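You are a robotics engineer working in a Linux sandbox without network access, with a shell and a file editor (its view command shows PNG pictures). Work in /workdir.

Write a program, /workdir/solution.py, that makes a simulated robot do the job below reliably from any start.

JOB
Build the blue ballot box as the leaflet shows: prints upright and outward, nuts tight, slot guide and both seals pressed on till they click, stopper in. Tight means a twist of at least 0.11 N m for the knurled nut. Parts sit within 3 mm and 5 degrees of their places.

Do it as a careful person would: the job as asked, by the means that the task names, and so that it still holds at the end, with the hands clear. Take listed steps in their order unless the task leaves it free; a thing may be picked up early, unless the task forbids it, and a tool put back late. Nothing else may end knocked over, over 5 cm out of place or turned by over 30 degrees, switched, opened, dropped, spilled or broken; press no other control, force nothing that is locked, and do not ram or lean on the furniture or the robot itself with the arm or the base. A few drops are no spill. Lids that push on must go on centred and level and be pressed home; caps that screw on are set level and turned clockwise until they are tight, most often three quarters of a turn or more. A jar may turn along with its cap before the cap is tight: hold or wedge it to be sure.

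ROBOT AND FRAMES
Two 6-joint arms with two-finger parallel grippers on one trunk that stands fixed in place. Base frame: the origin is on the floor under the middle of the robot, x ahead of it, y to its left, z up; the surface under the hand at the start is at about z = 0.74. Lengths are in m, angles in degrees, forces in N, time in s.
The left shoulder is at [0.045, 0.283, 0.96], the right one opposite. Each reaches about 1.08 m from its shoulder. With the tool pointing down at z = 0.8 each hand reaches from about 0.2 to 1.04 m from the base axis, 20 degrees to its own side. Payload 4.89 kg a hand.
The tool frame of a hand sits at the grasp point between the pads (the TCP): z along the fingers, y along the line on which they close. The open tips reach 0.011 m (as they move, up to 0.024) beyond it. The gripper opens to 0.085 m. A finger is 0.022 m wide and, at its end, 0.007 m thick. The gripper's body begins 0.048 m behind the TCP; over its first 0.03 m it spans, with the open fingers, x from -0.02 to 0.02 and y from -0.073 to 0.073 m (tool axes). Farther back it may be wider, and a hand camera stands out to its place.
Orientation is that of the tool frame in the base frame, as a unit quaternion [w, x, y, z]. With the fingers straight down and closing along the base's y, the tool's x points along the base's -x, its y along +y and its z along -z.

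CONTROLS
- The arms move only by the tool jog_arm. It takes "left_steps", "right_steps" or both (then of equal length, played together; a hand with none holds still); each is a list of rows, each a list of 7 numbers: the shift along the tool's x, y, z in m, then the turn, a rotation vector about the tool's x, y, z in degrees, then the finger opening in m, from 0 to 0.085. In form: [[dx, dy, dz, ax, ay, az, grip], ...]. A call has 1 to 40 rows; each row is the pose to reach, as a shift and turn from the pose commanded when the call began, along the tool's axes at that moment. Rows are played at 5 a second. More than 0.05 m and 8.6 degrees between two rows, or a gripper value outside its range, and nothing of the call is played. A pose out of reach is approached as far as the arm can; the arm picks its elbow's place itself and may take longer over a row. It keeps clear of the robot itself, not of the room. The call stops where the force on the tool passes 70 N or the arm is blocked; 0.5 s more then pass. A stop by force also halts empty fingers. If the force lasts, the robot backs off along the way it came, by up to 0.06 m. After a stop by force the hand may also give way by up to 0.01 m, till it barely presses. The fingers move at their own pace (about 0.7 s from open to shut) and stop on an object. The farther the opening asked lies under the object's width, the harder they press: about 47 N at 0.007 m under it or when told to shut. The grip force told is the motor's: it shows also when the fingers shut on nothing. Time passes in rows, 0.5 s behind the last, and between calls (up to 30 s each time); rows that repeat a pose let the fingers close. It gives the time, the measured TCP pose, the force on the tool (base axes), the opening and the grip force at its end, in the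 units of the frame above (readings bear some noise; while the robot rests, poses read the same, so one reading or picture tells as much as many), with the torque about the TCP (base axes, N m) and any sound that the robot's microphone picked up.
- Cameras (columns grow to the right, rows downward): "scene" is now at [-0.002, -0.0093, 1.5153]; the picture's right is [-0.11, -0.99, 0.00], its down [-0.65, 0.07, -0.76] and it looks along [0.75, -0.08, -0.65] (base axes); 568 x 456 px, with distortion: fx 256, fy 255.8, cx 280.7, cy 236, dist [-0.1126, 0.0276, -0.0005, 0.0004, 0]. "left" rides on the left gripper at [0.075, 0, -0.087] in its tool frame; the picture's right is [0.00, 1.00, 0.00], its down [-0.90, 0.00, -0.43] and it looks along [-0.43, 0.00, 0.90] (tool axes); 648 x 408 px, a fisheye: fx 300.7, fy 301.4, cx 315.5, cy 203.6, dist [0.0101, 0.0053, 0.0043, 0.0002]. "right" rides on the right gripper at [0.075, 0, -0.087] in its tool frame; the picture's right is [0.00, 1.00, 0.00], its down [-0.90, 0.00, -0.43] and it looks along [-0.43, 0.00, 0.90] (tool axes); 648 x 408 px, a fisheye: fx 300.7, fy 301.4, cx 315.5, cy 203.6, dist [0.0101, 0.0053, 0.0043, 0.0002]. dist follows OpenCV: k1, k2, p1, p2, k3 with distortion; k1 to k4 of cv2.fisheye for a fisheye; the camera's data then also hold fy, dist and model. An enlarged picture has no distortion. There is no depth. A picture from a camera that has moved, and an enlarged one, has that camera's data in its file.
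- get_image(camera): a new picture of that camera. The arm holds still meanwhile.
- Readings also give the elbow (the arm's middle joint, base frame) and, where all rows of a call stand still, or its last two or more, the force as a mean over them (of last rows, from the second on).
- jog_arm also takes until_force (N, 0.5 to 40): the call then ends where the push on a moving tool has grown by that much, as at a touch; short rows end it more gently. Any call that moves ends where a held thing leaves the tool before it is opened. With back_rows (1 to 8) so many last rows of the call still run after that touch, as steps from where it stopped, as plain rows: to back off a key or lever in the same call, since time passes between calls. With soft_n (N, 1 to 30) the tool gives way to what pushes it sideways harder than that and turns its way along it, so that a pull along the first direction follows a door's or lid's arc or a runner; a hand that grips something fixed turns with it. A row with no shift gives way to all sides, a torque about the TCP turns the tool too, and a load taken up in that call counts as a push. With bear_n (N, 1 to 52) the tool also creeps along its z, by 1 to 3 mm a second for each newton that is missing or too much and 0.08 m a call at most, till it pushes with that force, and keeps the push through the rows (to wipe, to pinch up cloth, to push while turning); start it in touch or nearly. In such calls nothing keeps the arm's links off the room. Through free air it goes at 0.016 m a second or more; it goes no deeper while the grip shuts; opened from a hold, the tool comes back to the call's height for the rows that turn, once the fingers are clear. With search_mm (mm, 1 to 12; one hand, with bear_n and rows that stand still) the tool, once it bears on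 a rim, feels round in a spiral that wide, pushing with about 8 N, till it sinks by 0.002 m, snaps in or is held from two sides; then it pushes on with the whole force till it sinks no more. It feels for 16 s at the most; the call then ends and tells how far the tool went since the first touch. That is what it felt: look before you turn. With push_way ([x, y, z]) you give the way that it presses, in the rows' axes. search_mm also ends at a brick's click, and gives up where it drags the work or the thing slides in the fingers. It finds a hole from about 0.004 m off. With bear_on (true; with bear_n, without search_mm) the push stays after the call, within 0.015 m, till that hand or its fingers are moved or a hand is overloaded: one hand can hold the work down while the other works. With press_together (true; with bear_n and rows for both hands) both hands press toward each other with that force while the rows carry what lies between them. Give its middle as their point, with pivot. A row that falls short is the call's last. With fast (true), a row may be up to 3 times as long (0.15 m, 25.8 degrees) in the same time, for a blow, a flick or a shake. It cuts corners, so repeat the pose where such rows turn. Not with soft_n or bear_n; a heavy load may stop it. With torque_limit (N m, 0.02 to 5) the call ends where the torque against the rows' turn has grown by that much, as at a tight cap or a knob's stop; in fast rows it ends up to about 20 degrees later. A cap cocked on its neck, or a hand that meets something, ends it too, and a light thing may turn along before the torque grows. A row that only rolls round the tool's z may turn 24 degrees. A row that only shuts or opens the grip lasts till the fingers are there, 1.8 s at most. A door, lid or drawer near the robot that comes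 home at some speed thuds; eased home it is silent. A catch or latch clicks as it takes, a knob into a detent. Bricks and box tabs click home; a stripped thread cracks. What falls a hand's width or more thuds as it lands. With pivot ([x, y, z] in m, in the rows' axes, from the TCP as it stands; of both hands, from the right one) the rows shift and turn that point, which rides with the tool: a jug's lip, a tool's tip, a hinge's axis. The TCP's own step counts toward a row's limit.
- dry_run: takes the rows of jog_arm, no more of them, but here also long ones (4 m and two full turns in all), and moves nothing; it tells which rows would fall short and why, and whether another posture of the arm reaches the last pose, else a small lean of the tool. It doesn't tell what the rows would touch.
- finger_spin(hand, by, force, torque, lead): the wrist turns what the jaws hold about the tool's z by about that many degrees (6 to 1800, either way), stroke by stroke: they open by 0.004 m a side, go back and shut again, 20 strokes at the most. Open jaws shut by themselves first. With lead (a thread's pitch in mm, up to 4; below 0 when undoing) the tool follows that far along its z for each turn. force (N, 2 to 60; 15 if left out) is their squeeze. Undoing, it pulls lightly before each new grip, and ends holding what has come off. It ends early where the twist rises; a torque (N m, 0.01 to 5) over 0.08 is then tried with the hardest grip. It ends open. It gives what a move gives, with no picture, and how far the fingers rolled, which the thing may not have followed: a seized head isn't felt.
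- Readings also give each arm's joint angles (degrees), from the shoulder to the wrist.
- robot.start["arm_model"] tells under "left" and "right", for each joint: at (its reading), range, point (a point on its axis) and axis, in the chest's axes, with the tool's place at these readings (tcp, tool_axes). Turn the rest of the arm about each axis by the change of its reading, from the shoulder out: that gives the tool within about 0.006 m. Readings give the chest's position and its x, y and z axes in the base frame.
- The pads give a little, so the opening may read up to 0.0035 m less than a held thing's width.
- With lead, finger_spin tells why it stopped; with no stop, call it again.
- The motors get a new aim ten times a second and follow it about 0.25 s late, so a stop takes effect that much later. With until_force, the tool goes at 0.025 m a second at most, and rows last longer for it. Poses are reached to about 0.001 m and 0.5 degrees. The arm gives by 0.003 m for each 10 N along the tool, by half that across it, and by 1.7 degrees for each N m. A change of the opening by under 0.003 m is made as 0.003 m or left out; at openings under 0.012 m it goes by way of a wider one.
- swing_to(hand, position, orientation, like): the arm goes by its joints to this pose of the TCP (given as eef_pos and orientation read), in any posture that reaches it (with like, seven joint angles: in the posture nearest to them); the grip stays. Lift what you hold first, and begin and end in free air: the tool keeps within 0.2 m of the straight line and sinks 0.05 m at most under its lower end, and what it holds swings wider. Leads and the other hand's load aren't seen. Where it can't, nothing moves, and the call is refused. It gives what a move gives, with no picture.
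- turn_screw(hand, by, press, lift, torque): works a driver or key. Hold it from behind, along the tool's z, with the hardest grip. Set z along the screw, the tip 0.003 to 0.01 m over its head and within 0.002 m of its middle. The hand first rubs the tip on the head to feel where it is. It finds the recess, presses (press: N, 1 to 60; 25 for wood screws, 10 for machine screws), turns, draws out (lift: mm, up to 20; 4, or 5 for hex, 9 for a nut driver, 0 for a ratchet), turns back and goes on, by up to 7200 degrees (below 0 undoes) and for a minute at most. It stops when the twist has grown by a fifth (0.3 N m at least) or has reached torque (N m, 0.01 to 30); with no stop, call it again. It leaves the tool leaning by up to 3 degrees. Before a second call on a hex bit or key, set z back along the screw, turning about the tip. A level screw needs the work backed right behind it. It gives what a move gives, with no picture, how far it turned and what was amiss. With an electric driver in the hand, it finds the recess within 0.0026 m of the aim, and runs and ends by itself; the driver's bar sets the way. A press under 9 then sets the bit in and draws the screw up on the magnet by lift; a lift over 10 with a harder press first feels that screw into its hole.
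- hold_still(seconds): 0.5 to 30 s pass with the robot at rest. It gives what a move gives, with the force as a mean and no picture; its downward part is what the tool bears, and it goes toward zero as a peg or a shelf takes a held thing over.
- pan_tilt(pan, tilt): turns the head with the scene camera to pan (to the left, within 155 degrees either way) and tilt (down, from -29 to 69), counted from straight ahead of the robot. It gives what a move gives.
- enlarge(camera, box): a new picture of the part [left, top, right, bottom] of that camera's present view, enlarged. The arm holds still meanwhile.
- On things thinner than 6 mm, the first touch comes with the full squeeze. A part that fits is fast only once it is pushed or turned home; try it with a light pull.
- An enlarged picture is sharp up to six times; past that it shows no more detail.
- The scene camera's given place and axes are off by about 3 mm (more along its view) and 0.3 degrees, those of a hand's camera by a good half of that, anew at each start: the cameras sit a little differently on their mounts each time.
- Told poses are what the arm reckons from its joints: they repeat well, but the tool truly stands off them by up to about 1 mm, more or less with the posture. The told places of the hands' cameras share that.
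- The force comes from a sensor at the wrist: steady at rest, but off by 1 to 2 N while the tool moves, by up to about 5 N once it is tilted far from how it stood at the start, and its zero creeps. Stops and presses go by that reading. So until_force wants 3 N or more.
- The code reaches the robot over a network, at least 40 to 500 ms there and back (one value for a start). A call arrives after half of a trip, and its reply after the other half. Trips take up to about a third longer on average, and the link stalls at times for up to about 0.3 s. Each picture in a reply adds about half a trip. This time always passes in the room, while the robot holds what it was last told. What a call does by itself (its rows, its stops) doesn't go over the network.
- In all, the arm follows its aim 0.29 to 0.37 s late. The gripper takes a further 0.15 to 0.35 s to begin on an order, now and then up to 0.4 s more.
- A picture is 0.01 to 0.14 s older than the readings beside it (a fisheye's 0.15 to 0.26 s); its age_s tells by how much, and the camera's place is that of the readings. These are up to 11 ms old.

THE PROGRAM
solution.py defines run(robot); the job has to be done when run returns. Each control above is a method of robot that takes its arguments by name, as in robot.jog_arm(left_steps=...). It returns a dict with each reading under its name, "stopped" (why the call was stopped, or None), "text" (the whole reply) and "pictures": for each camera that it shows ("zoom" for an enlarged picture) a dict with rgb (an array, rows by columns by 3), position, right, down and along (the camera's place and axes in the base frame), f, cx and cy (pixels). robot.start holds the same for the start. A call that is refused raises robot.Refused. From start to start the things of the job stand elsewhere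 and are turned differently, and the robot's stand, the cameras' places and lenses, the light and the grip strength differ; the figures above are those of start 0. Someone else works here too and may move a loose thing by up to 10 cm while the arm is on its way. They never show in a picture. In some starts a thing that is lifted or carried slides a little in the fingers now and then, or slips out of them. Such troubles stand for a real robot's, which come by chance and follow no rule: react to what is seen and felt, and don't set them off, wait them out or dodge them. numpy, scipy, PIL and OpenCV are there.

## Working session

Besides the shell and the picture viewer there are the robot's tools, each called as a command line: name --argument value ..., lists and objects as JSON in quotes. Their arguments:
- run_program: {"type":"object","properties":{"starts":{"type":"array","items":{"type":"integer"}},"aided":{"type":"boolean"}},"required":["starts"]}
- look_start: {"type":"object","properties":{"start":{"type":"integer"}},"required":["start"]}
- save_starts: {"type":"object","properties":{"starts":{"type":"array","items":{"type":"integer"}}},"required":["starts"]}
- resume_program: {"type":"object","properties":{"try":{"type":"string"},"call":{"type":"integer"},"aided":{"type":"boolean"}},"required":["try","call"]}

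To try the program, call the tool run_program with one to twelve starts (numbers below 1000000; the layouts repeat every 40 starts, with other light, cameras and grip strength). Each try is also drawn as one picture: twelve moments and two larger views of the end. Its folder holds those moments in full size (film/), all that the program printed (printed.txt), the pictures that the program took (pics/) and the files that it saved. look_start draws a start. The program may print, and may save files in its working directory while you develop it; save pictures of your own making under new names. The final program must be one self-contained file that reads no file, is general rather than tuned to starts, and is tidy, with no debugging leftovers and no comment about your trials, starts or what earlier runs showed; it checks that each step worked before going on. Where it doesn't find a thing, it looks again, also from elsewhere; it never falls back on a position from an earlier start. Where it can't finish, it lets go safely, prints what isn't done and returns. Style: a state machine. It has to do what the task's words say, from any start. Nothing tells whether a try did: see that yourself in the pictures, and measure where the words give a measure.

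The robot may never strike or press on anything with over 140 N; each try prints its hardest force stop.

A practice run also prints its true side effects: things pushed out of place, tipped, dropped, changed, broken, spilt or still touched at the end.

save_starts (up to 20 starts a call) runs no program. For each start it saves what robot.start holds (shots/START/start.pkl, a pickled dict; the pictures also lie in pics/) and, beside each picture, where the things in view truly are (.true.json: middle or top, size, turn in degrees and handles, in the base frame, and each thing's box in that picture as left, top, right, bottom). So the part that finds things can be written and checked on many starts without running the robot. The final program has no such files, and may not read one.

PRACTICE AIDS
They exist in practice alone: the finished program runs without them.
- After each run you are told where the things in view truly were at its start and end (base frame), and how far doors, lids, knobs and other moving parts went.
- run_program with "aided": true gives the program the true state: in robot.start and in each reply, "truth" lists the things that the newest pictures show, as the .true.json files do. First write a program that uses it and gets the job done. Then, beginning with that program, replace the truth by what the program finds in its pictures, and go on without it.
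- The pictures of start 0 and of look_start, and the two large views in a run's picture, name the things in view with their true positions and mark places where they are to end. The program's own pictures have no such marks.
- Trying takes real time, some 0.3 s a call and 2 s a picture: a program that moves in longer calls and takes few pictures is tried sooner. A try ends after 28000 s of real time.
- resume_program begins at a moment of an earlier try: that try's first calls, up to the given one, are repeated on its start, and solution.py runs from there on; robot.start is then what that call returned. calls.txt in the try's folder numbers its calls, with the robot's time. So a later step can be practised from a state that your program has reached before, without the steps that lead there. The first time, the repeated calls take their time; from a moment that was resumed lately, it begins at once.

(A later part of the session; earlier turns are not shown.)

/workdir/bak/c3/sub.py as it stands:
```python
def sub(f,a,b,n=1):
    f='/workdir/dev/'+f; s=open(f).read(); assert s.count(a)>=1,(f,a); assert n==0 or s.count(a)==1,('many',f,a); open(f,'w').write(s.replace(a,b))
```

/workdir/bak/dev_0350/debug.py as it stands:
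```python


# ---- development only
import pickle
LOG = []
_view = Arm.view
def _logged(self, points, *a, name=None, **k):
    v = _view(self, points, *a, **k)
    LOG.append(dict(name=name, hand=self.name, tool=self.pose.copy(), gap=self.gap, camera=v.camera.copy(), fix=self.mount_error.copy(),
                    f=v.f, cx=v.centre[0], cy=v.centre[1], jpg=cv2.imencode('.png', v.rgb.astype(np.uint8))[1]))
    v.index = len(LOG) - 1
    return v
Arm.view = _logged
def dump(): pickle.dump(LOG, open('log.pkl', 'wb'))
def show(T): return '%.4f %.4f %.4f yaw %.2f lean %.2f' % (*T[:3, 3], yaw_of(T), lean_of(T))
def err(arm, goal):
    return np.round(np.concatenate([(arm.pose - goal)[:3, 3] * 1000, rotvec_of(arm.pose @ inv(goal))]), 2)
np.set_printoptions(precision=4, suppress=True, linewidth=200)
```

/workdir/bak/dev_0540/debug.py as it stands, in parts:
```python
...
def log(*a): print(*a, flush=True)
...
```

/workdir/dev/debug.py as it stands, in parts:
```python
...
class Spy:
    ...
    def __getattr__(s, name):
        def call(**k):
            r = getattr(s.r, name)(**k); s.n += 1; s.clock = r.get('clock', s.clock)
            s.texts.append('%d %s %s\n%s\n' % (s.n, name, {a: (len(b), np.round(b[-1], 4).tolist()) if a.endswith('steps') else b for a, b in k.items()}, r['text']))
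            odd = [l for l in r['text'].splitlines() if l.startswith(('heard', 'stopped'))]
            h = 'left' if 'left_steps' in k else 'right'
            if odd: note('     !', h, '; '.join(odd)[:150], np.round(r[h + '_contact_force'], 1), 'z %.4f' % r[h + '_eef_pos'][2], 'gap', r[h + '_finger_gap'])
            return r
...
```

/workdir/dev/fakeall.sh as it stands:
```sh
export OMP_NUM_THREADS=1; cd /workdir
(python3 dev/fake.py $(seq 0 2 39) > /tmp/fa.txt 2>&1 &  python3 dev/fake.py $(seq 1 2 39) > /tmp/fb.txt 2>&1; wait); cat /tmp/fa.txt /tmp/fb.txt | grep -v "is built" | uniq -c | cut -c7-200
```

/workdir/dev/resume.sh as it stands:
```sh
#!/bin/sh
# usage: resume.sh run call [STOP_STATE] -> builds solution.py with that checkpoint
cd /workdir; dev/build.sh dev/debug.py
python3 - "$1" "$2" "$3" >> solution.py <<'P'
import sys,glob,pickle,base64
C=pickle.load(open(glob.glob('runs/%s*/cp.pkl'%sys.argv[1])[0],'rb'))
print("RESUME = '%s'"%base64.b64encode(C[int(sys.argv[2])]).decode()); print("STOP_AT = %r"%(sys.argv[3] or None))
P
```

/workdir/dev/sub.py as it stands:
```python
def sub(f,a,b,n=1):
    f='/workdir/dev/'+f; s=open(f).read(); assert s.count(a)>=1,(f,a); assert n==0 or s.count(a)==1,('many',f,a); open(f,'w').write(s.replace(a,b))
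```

run_program --starts '[8,39,36,7]'

```text
start 8: the program ran to its end; ended at 704 s after 365 calls; force stops 0; side effects: none; picture: runs/022_start8/film.png
truly, at the start (base frame, m): ballot box base middle [0.784, -0.139, 0.816], turned -96.0 degrees; corner post middle [0.683, 0.232, 0.805], turned -89.0 degrees; corner post middle [0.683, 0.176, 0.805], turned -89.0 degrees; corner post middle [0.684, 0.12, 0.805], turned -89.0 degrees; corner post middle [0.685, 0.064, 0.805], turned -89.0 degrees; window panel middle [0.809, 0.08, 0.803], turned -91.0 degrees; window panel middle [0.845, 0.079, 0.803], turned -91.0 degrees; printed panel middle [0.881, 0.078, 0.803], turned -91.0 degrees; printed panel middle [0.917, 0.077, 0.803], turned -91.0 degrees; ballot box top plate middle [0.932, -0.428, 0.76], turned -96.0 degrees; slot stopper middle [0.635, -0.621, 0.754], turned -98.0 degrees; slot guide middle [0.711, -0.369, 0.749], turned -67.0 degrees; knurled nut middle [0.62, -0.245, 0.747], turned -106.0 degrees; red seal middle [0.644, -0.088, 0.748], turned 26.0 degrees; knurled nut middle [0.646, -0.52, 0.747], turned -170.0 degrees; red seal middle [0.623, -0.357, 0.748], turned 145.0 degrees
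truly, at the end (base frame, m): ballot box base middle [0.788, -0.143, 0.816], turned -93.0 degrees; corner post middle [0.858, -0.058, 0.805], turned -93.0 degrees; corner post middle [0.718, -0.229, 0.805], turned -94.0 degrees; corner post middle [0.848, -0.237, 0.805], turned -95.0 degrees; corner post middle [0.729, -0.049, 0.805], turned -93.0 degrees; window panel middle [0.794, -0.053, 0.805], turned 177.0 degrees; window panel middle [0.783, -0.233, 0.805], turned 176.0 degrees; printed panel middle [0.853, -0.147, 0.805], turned 86.0 degrees; printed panel middle [0.723, -0.138, 0.805], turned -93.0 degrees; ballot box top plate middle [0.893, -0.396, 0.76], turned 91.0 degrees; slot stopper middle [0.635, -0.621, 0.754], turned -98.0 degrees; slot guide middle [0.711, -0.369, 0.749], turned -67.0 degrees; knurled nut middle [0.62, -0.245, 0.747], turned -106.0 degrees; red seal middle [0.644, -0.088, 0.748], turned 26.0 degrees; knurled nut middle [0.646, -0.52, 0.747], turned -170.0 degrees; red seal middle [0.623, -0.357, 0.748], turned 145.0 degrees
TOP: the base has been moved
TOP: the top sticks on its way down
TOP: the base has been moved
TOP: the base has been moved
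TOP: the top doesn't find its opening
TOP: the top doesn't find its opening
Not done: 1 x top, 4 x nut, 2 x seal, 1 x guide, 1 x stopper
 365  704.3 end wall 1000 cpu 86

start 39: the program ran to its end; ended at 655 s after 401 calls; force stops 0; side effects: none; picture: runs/022_start39/film.png
truly, at the start (base frame, m): ballot box base middle [0.85, -0.045, 0.816], turned 1.0 degrees; corner post middle [0.68, 0.27, 0.805], turned -92.0 degrees; corner post middle [0.678, 0.214, 0.805], turned -92.0 degrees; corner post middle [0.676, 0.158, 0.805], turned -92.0 degrees; corner post middle [0.674, 0.102, 0.805], turned -92.0 degrees; window panel middle [0.813, 0.183, 0.803], turned -113.0 degrees; window panel middle [0.846, 0.169, 0.803], turned -113.0 degrees; printed panel middle [0.879, 0.156, 0.803], turned -113.0 degrees; printed panel middle [0.913, 0.142, 0.803], turned -113.0 degrees; ballot box top plate middle [0.865, -0.434, 0.76], turned 93.0 degrees; slot stopper middle [0.771, -0.675, 0.754], turned -74.0 degrees; slot guide middle [0.726, -0.251, 0.749], turned 160.0 degrees; knurled nut middle [0.821, -0.197, 0.747], turned 31.0 degrees; red seal middle [0.633, -0.531, 0.748], turned 129.0 degrees; knurled nut middle [0.723, -0.369, 0.747], turned -94.0 degrees; red seal middle [0.608, -0.203, 0.748], turned 146.0 degrees
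truly, at the end (base frame, m): ballot box base middle [0.85, -0.045, 0.816], turned 1.0 degrees; corner post middle [0.68, 0.27, 0.805], turned -92.0 degrees; corner post middle [0.678, 0.214, 0.805], turned -92.0 degrees; corner post middle [0.676, 0.158, 0.805], turned -92.0 degrees; corner post middle [0.674, 0.102, 0.805], turned -92.0 degrees; window panel middle [0.813, 0.183, 0.803], turned -113.0 degrees; window panel middle [0.846, 0.169, 0.803], turned -113.0 degrees; printed panel middle [0.879, 0.156, 0.803], turned -113.0 degrees; printed panel middle [0.913, 0.142, 0.803], turned -113.0 degrees; ballot box top plate middle [0.865, -0.434, 0.76], turned 93.0 degrees; slot stopper middle [0.771, -0.675, 0.754], turned -74.0 degrees; slot guide middle [0.726, -0.251, 0.749], turned 160.0 degrees; knurled nut middle [0.821, -0.197, 0.747], turned 31.0 degrees; red seal middle [0.633, -0.531, 0.748], turned 129.0 degrees; knurled nut middle [0.723, -0.369, 0.747], turned -94.0 degrees; red seal middle [0.608, -0.203, 0.748], turned 146.0 degrees
SURVEY: no rack is to be seen
SURVEY: no rack is to be seen
SURVEY: no rack is to be seen
SURVEY: no rack is to be seen
SURVEY: no rack is to be seen
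SURVEY: no rack is to be seen
Not done: 4 x post, 2 x window, 2 x printed, 1 x top, 4 x nut, 2 x seal, 1 x guide, 1 x stopper
 401  654.9 end wall 606 cpu 50

start 36: the program ran to its end; ended at 1426 s after 581 calls; force stops 0; side effects: none; picture: runs/022_start36/film.png
truly, at the start (base frame, m): ballot box base middle [0.781, -0.109, 0.816], turned -90.0 degrees; corner post middle [0.74, 0.27, 0.805], turned -85.0 degrees; corner post middle [0.744, 0.215, 0.805], turned -85.0 degrees; corner post middle [0.748, 0.159, 0.805], turned -85.0 degrees; corner post middle [0.753, 0.103, 0.805], turned -85.0 degrees; window panel middle [0.836, 0.137, 0.803], turned -87.0 degrees; window panel middle [0.872, 0.138, 0.803], turned -87.0 degrees; printed panel middle [0.908, 0.14, 0.803], turned -87.0 degrees; printed panel middle [0.944, 0.142, 0.803], turned -87.0 degrees; ballot box top plate middle [0.887, -0.356, 0.76], turned -87.0 degrees; slot stopper middle [0.702, -0.618, 0.749], turned 97.0 degrees; slot guide middle [0.731, -0.386, 0.749], turned -94.0 degrees; knurled nut middle [0.65, -0.573, 0.747], turned 95.0 degrees; red seal middle [0.852, -0.541, 0.748], turned -75.0 degrees; knurled nut middle [0.909, -0.174, 0.747], turned 165.0 degrees; red seal middle [0.664, -0.506, 0.748], turned -19.0 degrees
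truly, at the end (base frame, m): ballot box base middle [0.781, -0.109, 0.816], turned -90.0 degrees; corner post middle [0.845, -0.018, 0.805], turned 1.0 degrees; corner post middle [0.716, -0.199, 0.805], turned -90.0 degrees; corner post middle [0.846, -0.199, 0.805], turned -89.0 degrees; corner post middle [0.715, -0.019, 0.805], turned -91.0 degrees; window panel middle [0.78, -0.02, 0.805], turned -179.0 degrees; window panel middle [0.782, -0.199, 0.805], turned -180.0 degrees; printed panel middle [0.846, -0.108, 0.805], turned 90.0 degrees; printed panel middle [0.715, -0.109, 0.805], turned -89.0 degrees; ballot box top plate middle [0.781, -0.109, 0.88], turned 90.0 degrees; slot stopper middle [0.7, -0.619, 0.749], turned 98.0 degrees; slot guide middle [0.813, -0.108, 0.867], turned -90.0 degrees; knurled nut middle [0.846, -0.198, 0.871], turned 117.0 degrees; red seal middle [0.846, -0.198, 0.89], turned -54.0 degrees; knurled nut middle [0.715, -0.019, 0.871], turned -165.0 degrees; red seal middle [0.715, -0.019, 0.89], turned 26.0 degrees
POSTS: the post doesn't find its opening
POSTS: the post doesn't find its opening
STOPPER: the stopper has been moved
STOPPER: the fingers missed the stopper
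STOPPER: the stopper has been moved
STOPPER: the stopper has been moved
STOPPER: the stopper has been moved
STOPPER: the stopper has been moved
Not done: 1 x stopper
 581 1426.0 end wall 1854 cpu 161

start 7: the program ran to its end; ended at 473 s after 210 calls; force stops 0; side effects: none; picture: runs/022_start7/film.png
truly, at the start (base frame, m): ballot box base middle [0.893, -0.092, 0.816], turned -85.0 degrees; corner post middle [0.696, 0.172, 0.805], turned -92.0 degrees; corner post middle [0.694, 0.116, 0.805], turned -92.0 degrees; corner post middle [0.692, 0.06, 0.805], turned -92.0 degrees; corner post middle [0.69, 0.004, 0.805], turned -92.0 degrees; window panel middle [0.811, 0.149, 0.803], turned -75.0 degrees; window panel middle [0.846, 0.159, 0.803], turned -75.0 degrees; printed panel middle [0.88, 0.168, 0.803], turned -75.0 degrees; printed panel middle [0.915, 0.178, 0.803], turned -75.0 degrees; ballot box top plate middle [0.955, -0.407, 0.76], turned 1.0 degrees; slot stopper middle [0.781, -0.455, 0.761], turned -70.0 degrees; slot guide middle [0.708, -0.156, 0.749], turned -43.0 degrees; knurled nut middle [0.691, -0.075, 0.747], turned -109.0 degrees; red seal middle [0.682, -0.526, 0.748], turned -150.0 degrees; knurled nut middle [0.734, -0.274, 0.747], turned -19.0 degrees; red seal middle [0.807, -0.357, 0.748], turned 143.0 degrees
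truly, at the end (base frame, m): ballot box base middle [0.797, -0.137, 0.816], turned -85.0 degrees; corner post middle [0.853, -0.042, 0.805], turned -84.0 degrees; corner post middle [0.74, -0.232, 0.805], turned -85.0 degrees; corner post middle [0.869, -0.222, 0.805], turned -85.0 degrees; corner post middle [0.725, -0.053, 0.805], turned -175.0 degrees; window panel middle [0.789, -0.048, 0.805], turned -175.0 degrees; window panel middle [0.804, -0.227, 0.805], turned -175.0 degrees; printed panel middle [0.961, -0.186, 0.741], turned 88.0 degrees; printed panel middle [0.915, 0.178, 0.803], turned -75.0 degrees; ballot box top plate middle [0.955, -0.407, 0.76], turned 1.0 degrees; slot stopper middle [0.781, -0.455, 0.761], turned -70.0 degrees; slot guide middle [0.666, -0.595, 0.749], turned -43.0 degrees; knurled nut middle [0.641, -0.07, 0.747], turned -112.0 degrees; red seal middle [0.682, -0.526, 0.748], turned -150.0 degrees; knurled nut middle [0.734, -0.274, 0.747], turned -19.0 degrees; red seal middle [0.807, -0.357, 0.748], turned 143.0 degrees
PANELS: the left hand can't get there
RECOVER: the right hand can't get there
RECOVER: the right hand can't get there
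RECOVER: the right hand can't get there
RECOVER: the right hand can't get there
RECOVER: the right hand can't get there
the right hand can't get there
Not done: 2 x printed, 1 x top, 4 x nut, 2 x seal, 1 x guide, 1 x stopper
 210  473.1 end wall 620 cpu 68
```

```bash
cd /workdir
ls -la --time-style=full-iso runs/022*/trace.txt; grep -v "settle" runs/022_start36/trace.txt | cut -c1-170 | head -150
```

```text
-rw-r--r-- 1 agent agent 28849 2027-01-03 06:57:50.807515092 +0000 runs/022_start36/trace.txt
-rw-r--r-- 1 agent agent 17320 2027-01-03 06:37:02.765810323 +0000 runs/022_start39/trace.txt
-rw-r--r-- 1 agent agent  9955 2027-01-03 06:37:16.509666474 +0000 runs/022_start7/trace.txt
-rw-r--r-- 1 agent agent 17819 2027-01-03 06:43:36.360042714 +0000 runs/022_start8/trace.txt
   0    0.0 == SURVEY wall 0 cpu 0
   3    4.9   calibrate -> left 0.94 [ 0.1  1.5 -4.3] [ 0.  0. -0.]
  13   20.8   calibrate -> right 0.94 [-0.3 -0.1  3. ] [ 0.1  0.  -0.1]
  24   35.3   survey -> edge 0.592 missing []
      base 0.7813 -0.1087 0.7401 yaw 90.40 lean 0.01
      top 0.8867 -0.3559 0.7404 yaw -87.12 lean 0.01
      rack 0.8904 0.1388 0.7400 yaw -87.22 lean 0.01
      post 0.7486 0.1589 0.7498 yaw 4.89 lean 0.03
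      post 0.7532 0.1031 0.7498 yaw 4.45 lean 0.03
      post 0.7401 0.2704 0.7497 yaw 4.44 lean 0.07
      post 0.7447 0.2145 0.7497 yaw 4.85 lean 0.04
      guide 0.7308 -0.3860 0.7400 yaw 86.41 lean 0.01
      stopper 0.7131 -0.6164 0.7400 yaw 97.36 lean 0.32
      stand 0.7379 -0.5347 0.7401 yaw 99.97 lean 0.01
      seal 0.6642 -0.5065 0.7401 yaw 89.98 lean 0.00
      seal 0.8524 -0.5407 0.7400 yaw 159.44 lean 0.01
      nut 0.9096 -0.1735 0.7401 yaw -0.00 lean 0.00
      nut 0.6669 -0.1990 0.7400 yaw 0.00 lean 0.00
      nut 0.6735 -0.2847 0.7399 yaw 0.00 lean 0.00
      nut 0.6498 -0.5732 0.7400 yaw 0.00 lean 0.00
      window 0.8365 0.1362 0.7480 yaw -87.22 lean 0.01
      window 0.8725 0.1379 0.7480 yaw -87.22 lean 0.01
      printed 0.9084 0.1396 0.7480 yaw -87.22 lean 0.01
      printed 0.9444 0.1414 0.7480 yaw -87.22 lean 0.01
      holder 0.7420 0.1847 0.7397 yaw 94.65 lean 0.01
  24   35.3 == MAKE_ROOM wall 105 cpu 25
  24   35.3   take right nut at 0.9096 -0.1735 0.7401 yaw -0.00 lean 0.00 tilt 0
  26   62.9    see v12 nut [0.83] [-0.5 -0.4 -0.4] [-0.  0. -0.]
  28   70.0   take -> gap 0.0201
  29   71.9   set_down 0.6670 -0.3950 0.7400 yaw -0.00 lean 0.00
  32   78.2    see v13 other [0.79, 0.78] [0.1 0.1 0.3] [-0.1  0.3  0. ]
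  34   84.3      ! right stopped in row 10 (right hand): the force on the tool changed by as much as was asked; the commanded pose now lies on the row's line, as far alon
  36   88.1 == MAKE_ROOM wall 146 cpu 28
  36   88.1 == POSTS wall 147 cpu 28
  36   88.1   take right post at 0.7532 0.1031 0.7498 yaw 4.45 lean 0.03 tilt 0
  39   94.5    see v14 post [0.91] [-0.1  0.2  0.7] [ 0.  -0.   0.1]
  41  102.2   take -> gap 0.0221
  44  108.1    see v15 base [0.96] [-0.2  0.  -0.1] [ 0.   0.  -0.1]
  45  108.1    see v16 other [0.89] [-0.6 -0.1 -0.1] [ 0.3  0.  -0.1]
  50  125.4      ! right stopped in row 14 (right hand): the force on the tool changed by as much as was asked; the commanded pose now lies on the row's line, as far alon
  50  125.4   insert -> [0.2 0.5 0.3] [ 0.1 -0.  -0.1] f [-0.3  0.4  1.2]
  53  129.3    see v17 post [0.93] [0.1 0.8 0.7] [-0.   0.  -0.1]
  53  129.3 == POSTS wall 197 cpu 33
  53  129.3   take right post at 0.7486 0.1589 0.7498 yaw 4.89 lean 0.03 tilt 10
  55  133.5    see v18 post [0.94] [-0.2  0.3  0.9] [ 0.  -0.  -0.3]
  57  141.4   take -> gap 0.0221
  60  148.5    see v19 base [0.96] [ 0.1 -0.4  0.2] [-0.1 -0.  -0. ]
  61  148.5    see v20 other [0.91] [ 0.1 -0.2  0. ] [ 0.   0.  -0.1]
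  65  164.3      ! right stopped in row 13 (right hand): the force on the tool changed by as much as was asked; the commanded pose now lies on the row's line, as far alon
  65  164.3   insert -> [-0.6 -0.3  0.4] [-0.1  0.2 -0.1] f [-0.6  0.   1.4]
  68  168.2    see v21 post [0.94] [-0.5 -0.1  0.5] [ 0.1 -0.  -0.1]
  68  168.2 == POSTS wall 246 cpu 38
  68  168.2   take right post at 0.7447 0.2145 0.7497 yaw 4.85 lean 0.04 tilt 20
  70  173.6    see v22 post [0.93] [-0.7  0.5  0.5] [ 0.1  0.  -0.3]
  72  180.9   take -> gap 0.0221
  75  188.2    see v23 base [0.88] [-0.2  0.3 -0. ] [-0.   0.   0.1]
  76  188.2    see v24 other [0.94] [ 0.1 -0.3  0.6] [-0.1 -0.  -0. ]
  81  205.3      ! right stopped in row 10 (right hand): the force on the tool changed by as much as was asked; the commanded pose now lies on the row's line, as far alon
  81  205.3   insert -> [0.5 0.7 0.5] [ 0.  -0.3  0.2] f [ 0.5 -0.4  0.7]
  84  209.1    see v25 post [0.97] [0.2 0.7 0.4] [ 0.  -0.   0.3]
  84  209.1 == POSTS wall 299 cpu 44
  84  209.1   take right post at 0.7401 0.2704 0.7497 yaw 4.44 lean 0.07 tilt 29
  86  214.7    see v26 post [0.94] [-0.3  0.4  0.8] [-0.1 -0.   0.1]
  88  222.4   take -> gap 0.0221
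  92  230.8    see v27 base [0.8] [ 4.3 -3.5  0.1] [-0.   0.  -0.5]
  94  233.3    see v28 other [0.86] [ 0.2 -0.2  0.2] [-0.   0.2 -0.1]
  98  241.7      ! right stopped in row 8 (right hand): the force on the tool changed by as much as was asked; the commanded pose now lies on the row's line, as far along
 101  247.1      ! right stopped in row 9 (right hand): the force on the tool changed by as much as was asked; the commanded pose now lies on the row's line, as far along
 105  253.7      ! right stopped in row 8 (right hand): the force on the tool changed by as much as was asked; the commanded pose now lies on the row's line, as far along
 108  258.9      ! right stopped in row 8 (right hand): the force on the tool changed by as much as was asked; the commanded pose now lies on the row's line, as far along
 112  265.6      ! right stopped in row 9 (right hand): the force on the tool changed by as much as was asked; the commanded pose now lies on the row's line, as far along
 117  273.4      ! right stopped in row 8 (right hand): the force on the tool changed by as much as was asked; the commanded pose now lies on the row's line, as far along
 122  281.2      ! right stopped in row 8 (right hand): the force on the tool changed by as much as was asked; the commanded pose now lies on the row's line, as far along
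 125  286.5      ! right stopped in row 8 (right hand): the force on the tool changed by as much as was asked; the commanded pose now lies on the row's line, as far along
 130  294.2      ! right stopped in row 7 (right hand): the force on the tool changed by as much as was asked; the commanded pose now lies on the row's line, as far along
 131  295.8 TROUBLE the post doesn't find its opening | insert < fit < fit_next < step
 131  295.8 == RECOVER wall 400 cpu 48
 131  295.8 == POSTS wall 400 cpu 48
 133  297.7    see v29 base [0.81] [ 0.  -0.4  0.2] [0.  0.  0.1]
 134  297.7    see v30 other [0.91] [-0.1 -0.1  0.2] [-0.1 -0.1 -0. ]
 138  307.2      ! right stopped in row 8 (right hand): the force on the tool changed by as much as was asked; the commanded pose now lies on the row's line, as far along
 143  315.0      ! right stopped in row 8 (right hand): the force on the tool changed by as much as was asked; the commanded pose now lies on the row's line, as far along
 148  322.8      ! right stopped in row 8 (right hand): the force on the tool changed by as much as was asked; the commanded pose now lies on the row's line, as far along
 152  329.2      ! right stopped in row 8 (right hand): the force on the tool changed by as much as was asked; the commanded pose now lies on the row's line, as far along
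 157  337.1      ! right stopped in row 8 (right hand): the force on the tool changed by as much as was asked; the commanded pose now lies on the row's line, as far along
 160  342.3      ! right stopped in row 8 (right hand): the force on the tool changed by as much as was asked; the commanded pose now lies on the row's line, as far along
 164  348.9      ! right stopped in row 8 (right hand): the force on the tool changed by as much as was asked; the commanded pose now lies on the row's line, as far along
 167  354.0      ! right stopped in row 8 (right hand): the force on the tool changed by as much as was asked; the commanded pose now lies on the row's line, as far along
 170  359.2      ! right stopped in row 8 (right hand): the force on the tool changed by as much as was asked; the commanded pose now lies on the row's line, as far along
 171  360.7 TROUBLE the post doesn't find its opening | insert < fit < fit_next < step
 171  360.7 == RECOVER wall 485 cpu 50
 171  360.7 == POSTS wall 485 cpu 50
 173  363.1    see v31 base [0.79, 0.91] [-3.4  3.5 -0. ] [ 0.  -0.   0.4]
 175  366.2    see v32 other [0.92] [ 0.3  0.1 -0.3] [-0.1 -0.1 -0. ]
 179  380.9      ! right stopped in row 11 (right hand): the force on the tool changed by as much as was asked; the commanded pose now lies on the row's line, as far alon
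 179  380.9   insert -> [ 0.2 -0.2  0.1] [-0.   0.1 -0.2] f [0.7 0.4 0.1]
 182  384.7    see v33 post [0.94] [-0.3  0.   0.2] [ 0.  -0.1 -0.1]
 182  384.7 == POSTS wall 520 cpu 54
 182  384.7 == PANELS wall 520 cpu 54
 182  384.7   take left window at 0.8365 0.1362 0.7480 yaw -87.22 lean 0.01 tilt 40
 184  390.7    see v34 window [0.86] [ 0.1  0.1 -0.1] [-0.  0. -0.]
 186  397.3   take -> gap 0.0033
 190  405.4    see v35 other [0.96] [0.1 0.3 0.5] [ 0.  -0.2  0.2]
 192  410.2    see v36 other [0.97] [ 0.9  0.  -0. ] [-0.  0. -0.]
 199  426.5    see v37 base [0.98] [-0.8  0.5  0. ] [ 0.1 -0.  -0.1]
 200  426.5    see v38 other [0.84] [-0.   0.3 -0. ] [-0.1  0.   0.1]
 202  431.2    see v39 base [0.71] [ 0.2 -0.6 -0.4] [ 0.  0. -0.]
 202  431.2    see v39 other [0.96] [-0.  -0.  -0.1] [-0.   0.2 -0. ]
 206  444.3      ! right stopped in row 7 (right hand): the force on the tool changed by as much as was asked; the commanded pose now lies on the row's line, as far along
 206  444.3   insert -> [ 0.  -0.7  0.3] [-0.1  0.1  0. ] f [-0.1 -0.5  1.1]
 209  448.2    see v40 window [0.97] [ 0.9 -0.6 -0.2] [0.1 0.1 0. ]
 209  448.2 == RACK wall 602 cpu 59
 209  448.2 == PANELS wall 602 cpu 59
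 209  448.2   take left window at 0.8725 0.1379 0.7480 yaw -87.22 lean 0.01 tilt 40
 211  451.3    see v41 window [0.88] [-0.2 -0.2  0. ] [-0.   0.  -0.1]
 213  458.3   take -> gap 0.0033
 217  465.9    see v42 other [0.97] [-0.3  0.5  0.6] [ 0.1 -0.3  0.3]
 219  470.7    see v43 other [0.98] [0.2 0.  0. ] [-0.   0.1 -0. ]
 226  487.4    see v44 base [0.97] [-0.4 -0.2  0. ] [-0.  0. -0.]
 227  487.4    see v45 other [0.86] [-0.  1. -0.] [-0.2  0.   0.2]
 229  492.8    see v46 base [0.94] [ 0.2 -0.6 -0.9] [-0.  0.  0.]
 229  492.8    see v46 other [0.84] [-0.6  0.   0.9] [-0.   0.1 -0. ]
 233  505.2      ! right stopped in row 7 (right hand): the force on the tool changed by as much as was asked; the commanded pose now lies on the row's line, as far along
 233  505.2   insert -> [ 0.7 -0.3  1.4] [-0.3 -0.1  0.4] f [-0.1  0.   1.2]
 236  509.1    see v47 window [0.96] [ 1.5 -0.3  0.1] [ 0.1  0.  -0. ]
 236  509.1 == RACK wall 689 cpu 63
 236  509.1 == PANELS wall 689 cpu 63
 236  509.1   take left printed at 0.9084 0.1396 0.7480 yaw -87.22 lean 0.01 tilt 40
 238  513.1    see v48 printed [0.94] [ 0.  -0.   0.1] [ 0.   0.  -0.1]
 240  519.8   take -> gap 0.0026
 244  528.8    see v49 other [0.99] [-0.4  0.3  0.4] [-0.1 -0.   0.1]
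 246  533.5    see v50 other [0.88] [-0.1  0.  -0. ] [ 0.  -0.2  0.2]
 254  553.0    see v51 base [0.98] [ 0.8  0.6 -0. ] [ 0.1 -0.   0.1]
 255  553.0    see v52 other [0.96] [-0.4  0.   0. ] [ 0.  -0.1  0.1]
 257  559.1    see v53 base [0.91] [ 0.1 -0.2 -0.7] [-0.   0.1  0.1]
 257  559.1    see v53 other [0.84] [-0.  -0.4  0.7] [-0.1  0.   0. ]
 262  573.6      ! right stopped in row 7 (right hand): the force on the tool changed by as much as was asked; the commanded pose now lies on the row's line, as far along
 262  573.6   insert -> [ 0.3 -0.4  0.8] [-0.2 -0.1 -0.5] f [-0.1 -0.3  0.8]
 265  577.5    see v54 printed [1.0] [0.3 0.1 0.2] [-0.   0.  -0.5]
 265  577.5 == RACK wall 778 cpu 67
 265  577.5 == PANELS wall 778 cpu 67
 265  577.5   take left printed at 0.9444 0.1414 0.7480 yaw -87.22 lean 0.01 tilt 40
 267  582.3    see v55 printed [0.79, 0.87] [-0.3  6.6 -0.1] [-0.   0.  -0.1]
 269  589.4   take -> gap 0.0033
 273  599.8    see v56 other [0.95] [-0.3 -6.5  0.6] [-0.3 -0.1 -0.3]
 275  604.5    see v57 other [0.9] [0.4 0.  0. ] [-0.   0.1  0.4]
 282  619.3    see v58 base [0.82] [-0.1  0.   0.2] [ 0.   0.1 -0.1]
 283  619.3    see v59 other [0.94] [ 0.2  0.  -0. ] [0.  0.  0.1]
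 285  625.4    see v60 base [0.71] [-0.4 -0.2 -0.4] [-0.  -0.   0.2]
 285  625.4    see v60 other [0.81] [-0.   0.4 -0.3] [ 0.3  0.  -0. ]
```

View /workdir/runs/022_start36/film.png

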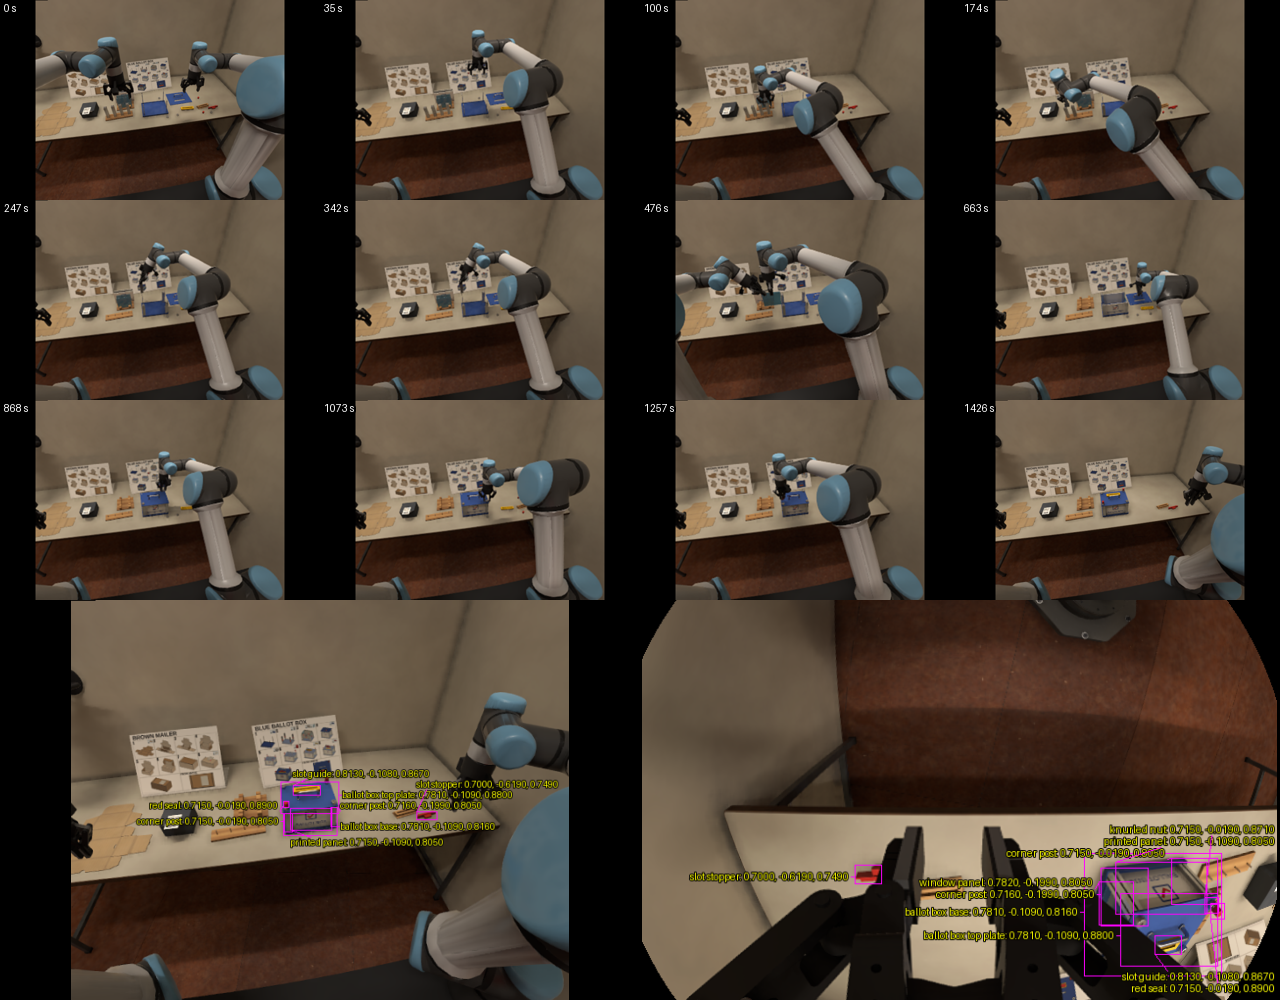

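```bash
cd /workdir && cat > dev/tr.sh <<'E'
#!/bin/sh
# usage: tr.sh run_start from to [keep settle]
awk -v a=${2:-0} -v b=${3:-99999} '{ if ($1+0==$1 && $1!="") n=$1; if (n>=a && n<=b) print }' /workdir/runs/$1*/trace.txt | sed -e 's/stopped in row \([0-9]*\) ([a-z]* hand): the force on the tool changed.*as far[a-z ]*/touch row \1 /' -e 's/  */ /g' -e 's/\[ /[/g' | grep -v "${4:-settle}" | cut -c1-190
E
chmod +x dev/tr.sh; sed -i "s/'; '.join(odd)\[:150\]/'; '.join(o.replace('stopped in ', '').replace('the force on the tool changed by as much as was asked', 'touch').split(';')[0] for o in odd)[:110]/" dev/debug.py; dev/tr.sh 022_start36 286 600 | grep -v "take ->" 
```

```text
 290 639.9 ! right touch row 7 [0.6 -0.6 1. ] z 0.8651 gap 0.0026
 290 639.9 insert -> [-0.5 0.3 0.9] [0.4 0.2 0.3] f [0.6 -0.6 1. ]
 293 643.7 see v61 printed [1.0] [-0.7 -0.1 0.1] [0. -0.1 0.3]
 293 643.7 == RACK wall 852 cpu 72
 293 643.7 == PANELS wall 852 cpu 72
 293 643.7 == TOP wall 852 cpu 72
 294 649.1 take right top at 0.8867 -0.3559 0.7404 yaw -87.12 lean 0.01 tilt 0
 297 656.0 see v62 top [0.92] [0.3 0.6 -0.1] [0. 0. -0.]
 303 673.7 see v63 base [0.7, 0.67] [0.4 -0. 0. ] [-0. 0. -0.1]
 305 677.7 see v64 other [0.91] [0.1 0. 0.1] [0.2 0.1 -0. ]
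 310 689.1 ! right touch row 12 [-0.9 0.3 0.3] z 0.9059 gap 0.0089
 310 689.1 insert -> [0.3 -0.3 0. ] [-0.2 -0.5 -0.1] f [-0.9 0.3 0.3]
 313 692.8 see v65 top [0.91] [-0.2 -0.4 -0.1] [-0.1 -0. 0. ]
 313 692.8 == TOP wall 891 cpu 76
 313 692.8 == NUTS wall 891 cpu 76
 313 692.8 take right nut at 0.6670 -0.3950 0.7400 yaw -0.00 lean 0.00 tilt 0
 315 698.0 see v66 nut [0.79, 0.79] [-0.8 -0.2 -0.3] [-0. 0. -0.]
 320 711.9 see v67 top [0.76, 0.77] [-0.3 0.4 -0.3] [0. 0. -0.]
 321 711.9 see v68 other [0.79, 0.79] [-0.1 -0.4 0.3] [0.2 0.3 0. ]
 322 711.9 see v69 other [0.84] [-1.3 -1. -0. ] [-0. -0. 0.]
 326 724.5 insert -> [0.2 0. 4.3] [0.4 0.4 0. ] f [0. -0.4 4.9]
 329 728.8 see v70 nut [0.82] [-0. 0.1 -0.7] [-0. 0. 0.]
 333 736.4 see v71 nut [0.78, 0.78] [-0.3 -0. -0.9] [0. -0.1 0. ]
 337 749.3 see v72 nut [0.84] [0.2 0.1 -0.6] [0. -0.1 -0. ]
 340 759.2 see v73 nut [0.83] [-0.1 -0.1 -0.7] [-0. -0.1 -0. ]
 343 769.2 see v74 nut [0.86] [0. 0.3 -0.6] [-0. -0.1 -0. ]
 346 779.4 see v75 nut [0.88] [-0. -0.3 -0.8] [-0. -0.1 -0. ]
 349 789.3 see v76 nut [0.86] [0.1 0.1 -0.6] [-0. -0.1 -0. ]
 352 799.1 see v77 nut [0.87] [0. 0.4 -0.5] [-0. -0. 0.]
 353 804.8 ! right stopped in row 15 (right hand): the torque grew by the amount asked; the commanded pose is now the measured one [0. 0.2 0.5] z 0.8928 gap 0.0185
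 355 808.9 see v78 nut [0.83] [0.1 -0.2 -0.7] [0. -0.1 0. ]
 357 824.5 ! right stopped: the twist at the wrist rose to the torque asked for [0.1 0.4 0.1] z 0.8925 gap 0.0297
 359 828.1 screw_down -> 0.7154 -0.0189 0.8642 yaw 45.04 lean 0.00
 359 828.1 == NUTS wall 1106 cpu 89
 359 828.1 take right nut at 0.6498 -0.5732 0.7400 yaw 0.00 lean 0.00 tilt 0
 361 832.6 see v79 nut [0.73, 0.73] [0.3 0.2 -0.3] [0. 0. 0.]
 366 845.9 see v80 top [0.95] [-0.1 -0.4 -0.4] [-0. -0.1 0.1]
 367 845.9 see v81 other [0.81] [0.1 -0.3 -0.2] [-0.1 0.2 0. ]
 368 845.9 see v82 other [0.79] [-0.4 -0.1 0. ] [-0. -0. -0.]
 373 858.6 ! right touch row 9 [0.5 0.5 1. ] z 0.8964 gap 0.0195
 373 858.6 insert -> [-0.1 -0.6 4.9] [0.2 0. -0.3] f [0.5 0.5 1. ]
 376 862.4 see v83 nut [0.74, 0.74] [-0. -0. -0.1] [0. 0. 0.]
 380 870.8 see v84 nut [0.76, 0.76] [-0.7 -0.1 0.1] [-0. -0.1 0. ]
 383 881.6 see v85 nut [0.75, 0.75] [0.4 0. -0.4] [-0. -0.1 -0. ]
 387 894.1 see v86 nut [0.77, 0.77] [0.2 0.1 -0.7] [-0. -0.1 -0. ]
 390 904.9 see v87 nut [0.77, 0.78] [-0.2 -0.1 -0.6] [-0. -0. 0.]
 393 916.0 see v88 nut [0.77, 0.77] [-0.1 0.2 -0.8] [-0. -0.1 0. ]
 396 927.0 see v89 nut [0.76, 0.76] [0. -0.1 -0.8] [-0. -0.1 0. ]
 399 938.0 see v90 nut [0.76, 0.77] [0. 0. -0.6] [-0. -0.1 -0. ]
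 400 944.7 ! right stopped in row 15 (right hand): the torque grew by the amount asked; the commanded pose is now the measured one [0.1 0.3 0.2] z 0.8924 gap 0.0188
 402 948.8 see v91 nut [0.79, 0.79] [0.2 0.1 -0.8] [-0. -0. -0.]
 404 965.4 ! right stopped: the twist at the wrist rose to the torque asked for [0.7 0.4 0. ] z 0.8928 gap 0.0297
 406 969.0 screw_down -> 0.8463 -0.1984 0.8640 yaw 45.15 lean 0.00
 406 969.0 == NUTS wall 1283 cpu 108
 406 969.0 take right nut at 0.6735 -0.2847 0.7399 yaw 0.00 lean 0.00 tilt 0
 408 972.6 see v92 nut [0.82] [0.3 0.2 -0.3] [-0. 0. -0.]
 413 984.2 see v93 top [0.79, 0.79] [-0. 0.6 0.1] [0. 0. 0.]
 414 984.2 see v94 other [0.78, 0.79] [-0.5 -0.2 0.3] [0.3 0.1 0. ]
 415 984.2 see v95 other [0.88] [-0.7 -0.7 -0. ] [0. -0. -0.]
 420 998.2 ! right touch row 7 [0.6 1.1 0.7] z 0.8964 gap 0.0195
 420 998.2 insert -> [-0. -0.4 4.9] [-0.1 -0. -0.3] f [0.6 1.1 0.7]
 423 1002.1 see v96 nut [0.81] [0.2 -0.3 -0.2] [-0. -0. 0.]
 427 1009.6 see v97 nut [0.83] [-0.5 0. -0.1] [-0. -0.1 -0. ]
 431 1021.2 see v98 nut [0.85] [-0.1 -0.3 -0.8] [-0. -0.1 -0. ]
 434 1031.3 see v99 nut [0.85] [-0.2 0.5 -0.6] [0. -0.1 0. ]
 437 1041.5 see v100 nut [0.84] [0.3 -0.4 -0.5] [-0. -0.1 -0. ]
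 440 1051.4 see v101 nut [0.79, 0.8] [-0. 0.1 -0.7] [-0. -0. -0.]
 443 1062.5 see v102 nut [0.82] [0.1 0.1 -0.6] [-0. -0.1 0. ]
 446 1072.6 see v103 nut [0.82] [-0. -0.2 -0.6] [-0. -0. 0.]
 447 1078.3 ! right stopped in row 15 (right hand): the torque grew by the amount asked; the commanded pose is now the measured one [-0.5 0.7 0.3] z 0.8921 gap 0.0185
 449 1082.4 see v104 nut [0.82] [0. 0.4 -0.4] [-0. -0. 0.]
 451 1098.9 ! right stopped: the twist at the wrist rose to the torque asked for [1. 0.8 -0.2] z 0.8924 gap 0.0297
 453 1102.7 screw_down -> 0.7160 -0.1990 0.8644 yaw 0.16 lean 0.00
 453 1102.7 == NUTS wall 1456 cpu 121
 453 1102.7 take right nut at 0.6669 -0.1990 0.7400 yaw 0.00 lean 0.00 tilt 20
 455 1106.7 see v105 nut [0.84] [0.1 -0.1 0. ] [0. 0. 0.]
 460 1119.7 see v106 top [0.91] [-0.2 -0.4 -0.1] [-0. 0. -0.]
 461 1119.7 see v107 other [0.91] [0.1 -0. 0.3] [0. 0.2 0. ]
 462 1119.7 see v108 other [0.89] [-1. -0.3 -0. ] [0. -0. 0.]
 465 1129.5 insert -> [-0.1 0.4 5. ] [0.1 -0.1 -0.2] f [0.4 0. 6.2]
 468 1133.7 see v109 nut [0.78, 0.79] [-0.1 0.4 -0.1] [-0. 0. 0.]
 472 1142.8 see v110 nut [0.82] [-0.4 0. -0. ] [-0. -0.1 -0. ]
 475 1152.5 see v111 nut [0.78, 0.77] [0. -0.3 -0.6] [0. -0.1 -0. ]
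 478 1163.5 see v112 nut [0.81] [-0. 0.4 -0.8] [-0. -0.1 -0. ]
 481 1173.5 see v113 nut [0.78, 0.78] [-0.1 0. -0.8] [0. -0.1 0. ]
 484 1184.4 see v114 nut [0.77, 0.77] [0.2 0. -0.5] [-0. -0.1 -0. ]
 487 1195.5 see v115 nut [0.79, 0.79] [-0. -0.2 -0.8] [-0. -0.1 0. ]
 490 1206.6 see v116 nut [0.78, 0.77] [0.2 0.1 -0.8] [-0. -0.1 -0. ]
 491 1213.3 ! right stopped in row 15 (right hand): the torque grew by the amount asked; the commanded pose is now the measured one [0.4 0.9 0. ] z 0.8927 gap 0.0185
 493 1217.2 see v117 nut [0.83] [-0.2 -0.1 -0.5] [0. -0.1 -0. ]
 495 1233.2 ! right stopped: the twist at the wrist rose to the torque asked for [0.9 0.7 0.3] z 0.8929 gap 0.0284
 497 1237.0 screw_down -> 0.8448 -0.0183 0.8641 yaw 0.13 lean 0.00
 497 1237.0 == NUTS wall 1638 cpu 137
 497 1237.0 == SEALS wall 1638 cpu 137
 497 1237.0 take right seal at 0.6642 -0.5065 0.7401 yaw 89.98 lean 0.00 tilt 0
 500 1243.3 see v118 seal [0.96] [0. -0.1 0.4] [-0. -0.1 0. ]
 505 1257.2 see v119 top [0.77, 0.76] [0.5 0. -0.1] [0. 0. 0.1]
 506 1257.2 see v120 other [0.96] [0.1 -0.3 0.2] [0. -0. -0.]
 507 1257.2 see v121 other [0.79] [-1.6 -0.3 -0. ] [0. -0. 0.]
 510 1267.1 insert -> [0.2 -0.2 0.3] [0.2 -0.3 -0. ] f [0.5 0.9 4.2]
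 513 1271.4 see v122 seal [0.98] [0. 0.2 -0.5] [-0. -0.1 -0. ]
 513 1271.4 press_home []
 516 1279.8 ! right touch row 14 [0.7 0.4 1.8] z 0.9243 gap 0.0
 517 1282.7 ! right heard: snap [-3.3 -2.4 24.5] z 0.9229 gap 0.0
 519 1285.9 press_home -> ['heard: snap']
 519 1285.9 == SEALS wall 1696 cpu 141
 519 1285.9 take right seal at 0.8524 -0.5407 0.7400 yaw 159.44 lean 0.01 tilt 0
 521 1290.9 see v123 seal [0.98] [-0.2 0.2 0.2] [-0. -0.1 -0. ]
 526 1302.8 see v124 top [0.96] [-0.6 0.3 0.2] [0. -0. 0.]
 527 1302.8 see v125 other [0.96] [0.3 -0.1 0.2] [-0.1 -0.1 -0. ]
 528 1302.8 see v126 other [0.71] [-0.1 -0.1 0. ] [-0. -0. -0.]
 531 1312.2 insert -> [0.3 -0.2 0.7] [-0.1 -0.5 -0. ] f [0. 0.6 6. ]
 534 1316.5 see v127 seal [0.97] [0. -0.2 -0. ] [-0.1 -0.1 -0. ]
 534 1316.5 press_home []
 537 1324.6 ! right touch row 14 [1.1 0.7 0.8] z 0.9245 gap 0.0
 538 1327.5 ! right heard: snap [-4.2 0. 23.7] z 0.9230 gap 0.0
 540 1330.7 press_home -> ['heard: snap']
 540 1330.7 == SEALS wall 1750 cpu 143
 540 1330.7 == GUIDE wall 1750 cpu 143
 540 1330.7 take right guide at 0.7308 -0.3860 0.7400 yaw 86.41 lean 0.01 tilt 0
 542 1334.7 see v128 guide [0.76, 0.75] [0.2 0.3 -0.1] [-0. 0. -0.]
 547 1349.7 see v129 top [0.91] [0.2 0.1 0.2] [0. -0. 0.1]
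 548 1349.7 see v130 other [0.93] [0.1 -0.4 0.6] [0.1 0.1 0.5]
 552 1359.4 ! right touch row 4 [1. 0.5 1.4] z 0.8927 gap 0.0281
 552 1359.4 insert -> [0.2 -0.1 1.5] [-0.3 0.3 0.4] f [1. 0.5 1.4]
 555 1363.2 see v131 guide [0.87] [0.4 -0. 0.2] [-0. -0. 0.5]
 555 1363.2 press_home []
 558 1370.9 ! right touch row 12 [1.1 0.7 1.2] z 0.9019 gap 0.0129
 560 1376.7 ! right heard: snap [-5.7 -1.9 38.8] z 0.9006 gap 0.0135
 562 1379.9 press_home -> ['heard: snap']
 562 1379.9 == GUIDE wall 1809 cpu 148
 562 1379.9 == STOPPER wall 1809 cpu 148
 562 1379.9 take right stopper at 0.7131 -0.6164 0.7400 yaw 97.36 lean 0.32 tilt 0
 564 1384.1 see v132 stopper [0.54, 0.65] [-15.6 -0.2 -0. ] [0.1 -0.5 0. ]
 564 1384.1 TROUBLE the stopper has been moved | update < take < pick < fit < fit_next < step
 564 1384.1 == RECOVER wall 1815 cpu 150
 564 1384.1 == STOPPER wall 1815 cpu 150
 564 1384.1 take right stopper at 0.6975 -0.6167 0.7400 yaw 97.40 lean 0.82 tilt 0
 566 1388.0 see v133 stopper [0.53, 0.34] [0. 0.3 0.3] [-0. 0.4 0.1]
 568 1396.3 TROUBLE the fingers missed the stopper | close_on < take < pick < fit < fit_next < step
 568 1396.3 == RECOVER wall 1824 cpu 152
 570 1400.0 find_again stopper
 570 1400.0 search stopper
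 572 1403.5 survey -> edge 0.592 missing []
 base 0.7813 -0.1075 0.7402 yaw 90.25 lean 0.22
 top 0.7813 -0.1084 0.8602 yaw 90.29 lean 0.07
 rack 0.8904 0.1388 0.7400 yaw -87.22 lean 0.01
 post 0.8467 -0.1973 0.7498 yaw 0.25 lean 0.22
 post 0.7160 -0.0179 0.7506 yaw 0.25 lean 0.22
 post 0.8460 -0.0173 0.7504 yaw 90.25 lean 0.22
 post 0.7167 -0.1979 0.7499 yaw 0.25 lean 0.22
 guide 0.8137 -0.1083 0.8572 yaw 90.77 lean 0.00
 stand 0.7379 -0.5347 0.7401 yaw 99.97 lean 0.01
 seal 0.7144 -0.0187 0.8838 yaw 135.25 lean 0.22
 seal 0.8468 -0.1979 0.8830 yaw -179.75 lean 0.22
 nut 0.7148 -0.0190 0.8641 yaw 45.25 lean 0.09
 nut 0.8446 -0.0178 0.8646 yaw 0.25 lean 0.09
 nut 0.7160 -0.1992 0.8644 yaw 0.25 lean 0.07
 nut 0.8462 -0.1977 0.8641 yaw 45.25 lean 0.09
 window 0.7810 -0.0176 0.7505 yaw -179.75 lean 0.22
 window 0.7817 -0.1976 0.7498 yaw -179.75 lean 0.22
 printed 0.8463 -0.1073 0.7501 yaw 90.25 lean 0.22
 printed 0.7164 -0.1079 0.7502 yaw -89.75 lean 0.22
 holder 0.7420 0.1847 0.7397 yaw 94.65 lean 0.01
 stopper 0.7092 -0.6172 0.7471 yaw 97.46 lean 0.25
 572 1403.5 == STOPPER wall 1831 cpu 153
 572 1403.5 take right stopper at 0.7092 -0.6172 0.7471 yaw 97.46 lean 0.25 tilt 0
 574 1408.8 see v135 stopper [0.44, 0.56] [-14.4 2.2 -0. ] [0. -0.4 0.5]
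 574 1408.8 TROUBLE the stopper has been moved | update < take < pick < fit < fit_next < step
 574 1408.8 == RECOVER wall 1837 cpu 155
 574 1408.8 == STOPPER wall 1837 cpu 155
 574 1408.8 take right stopper at 0.6948 -0.6150 0.7470 yaw 97.93 lean 0.64 tilt 0
 576 1412.5 see v136 stopper [0.46, 0.55] [14.1 -0.6 0.2] [-0. 0.1 -0.1]
 576 1412.5 TROUBLE the stopper has been moved | update < take < pick < fit < fit_next < step
 576 1412.5 == RECOVER wall 1842 cpu 157
 576 1412.5 == STOPPER wall 1842 cpu 157
 576 1412.5 take right stopper at 0.7089 -0.6156 0.7472 yaw 97.87 lean 0.58 tilt 0
 578 1416.5 see v137 stopper [0.51, 0.6] [-15.3 9.4 -0.1] [0.1 -0.3 0.1]
 578 1416.5 TROUBLE the stopper has been moved | update < take < pick < fit < fit_next < step
 578 1416.5 == RECOVER wall 1847 cpu 159
 578 1416.5 == STOPPER wall 1847 cpu 159
 578 1416.5 take right stopper at 0.6936 -0.6063 0.7470 yaw 97.97 lean 0.89 tilt 0
 580 1420.2 see v138 stopper [0.43, 0.47] [15.1 -8.6 0.2] [0. -0.1 -0.1]
 580 1420.2 TROUBLE the stopper has been moved | update < take < pick < fit < fit_next < step
 580 1420.2 == GIVE_UP wall 1851 cpu 161
 581 1426.0 end wall 1854 cpu 161
```

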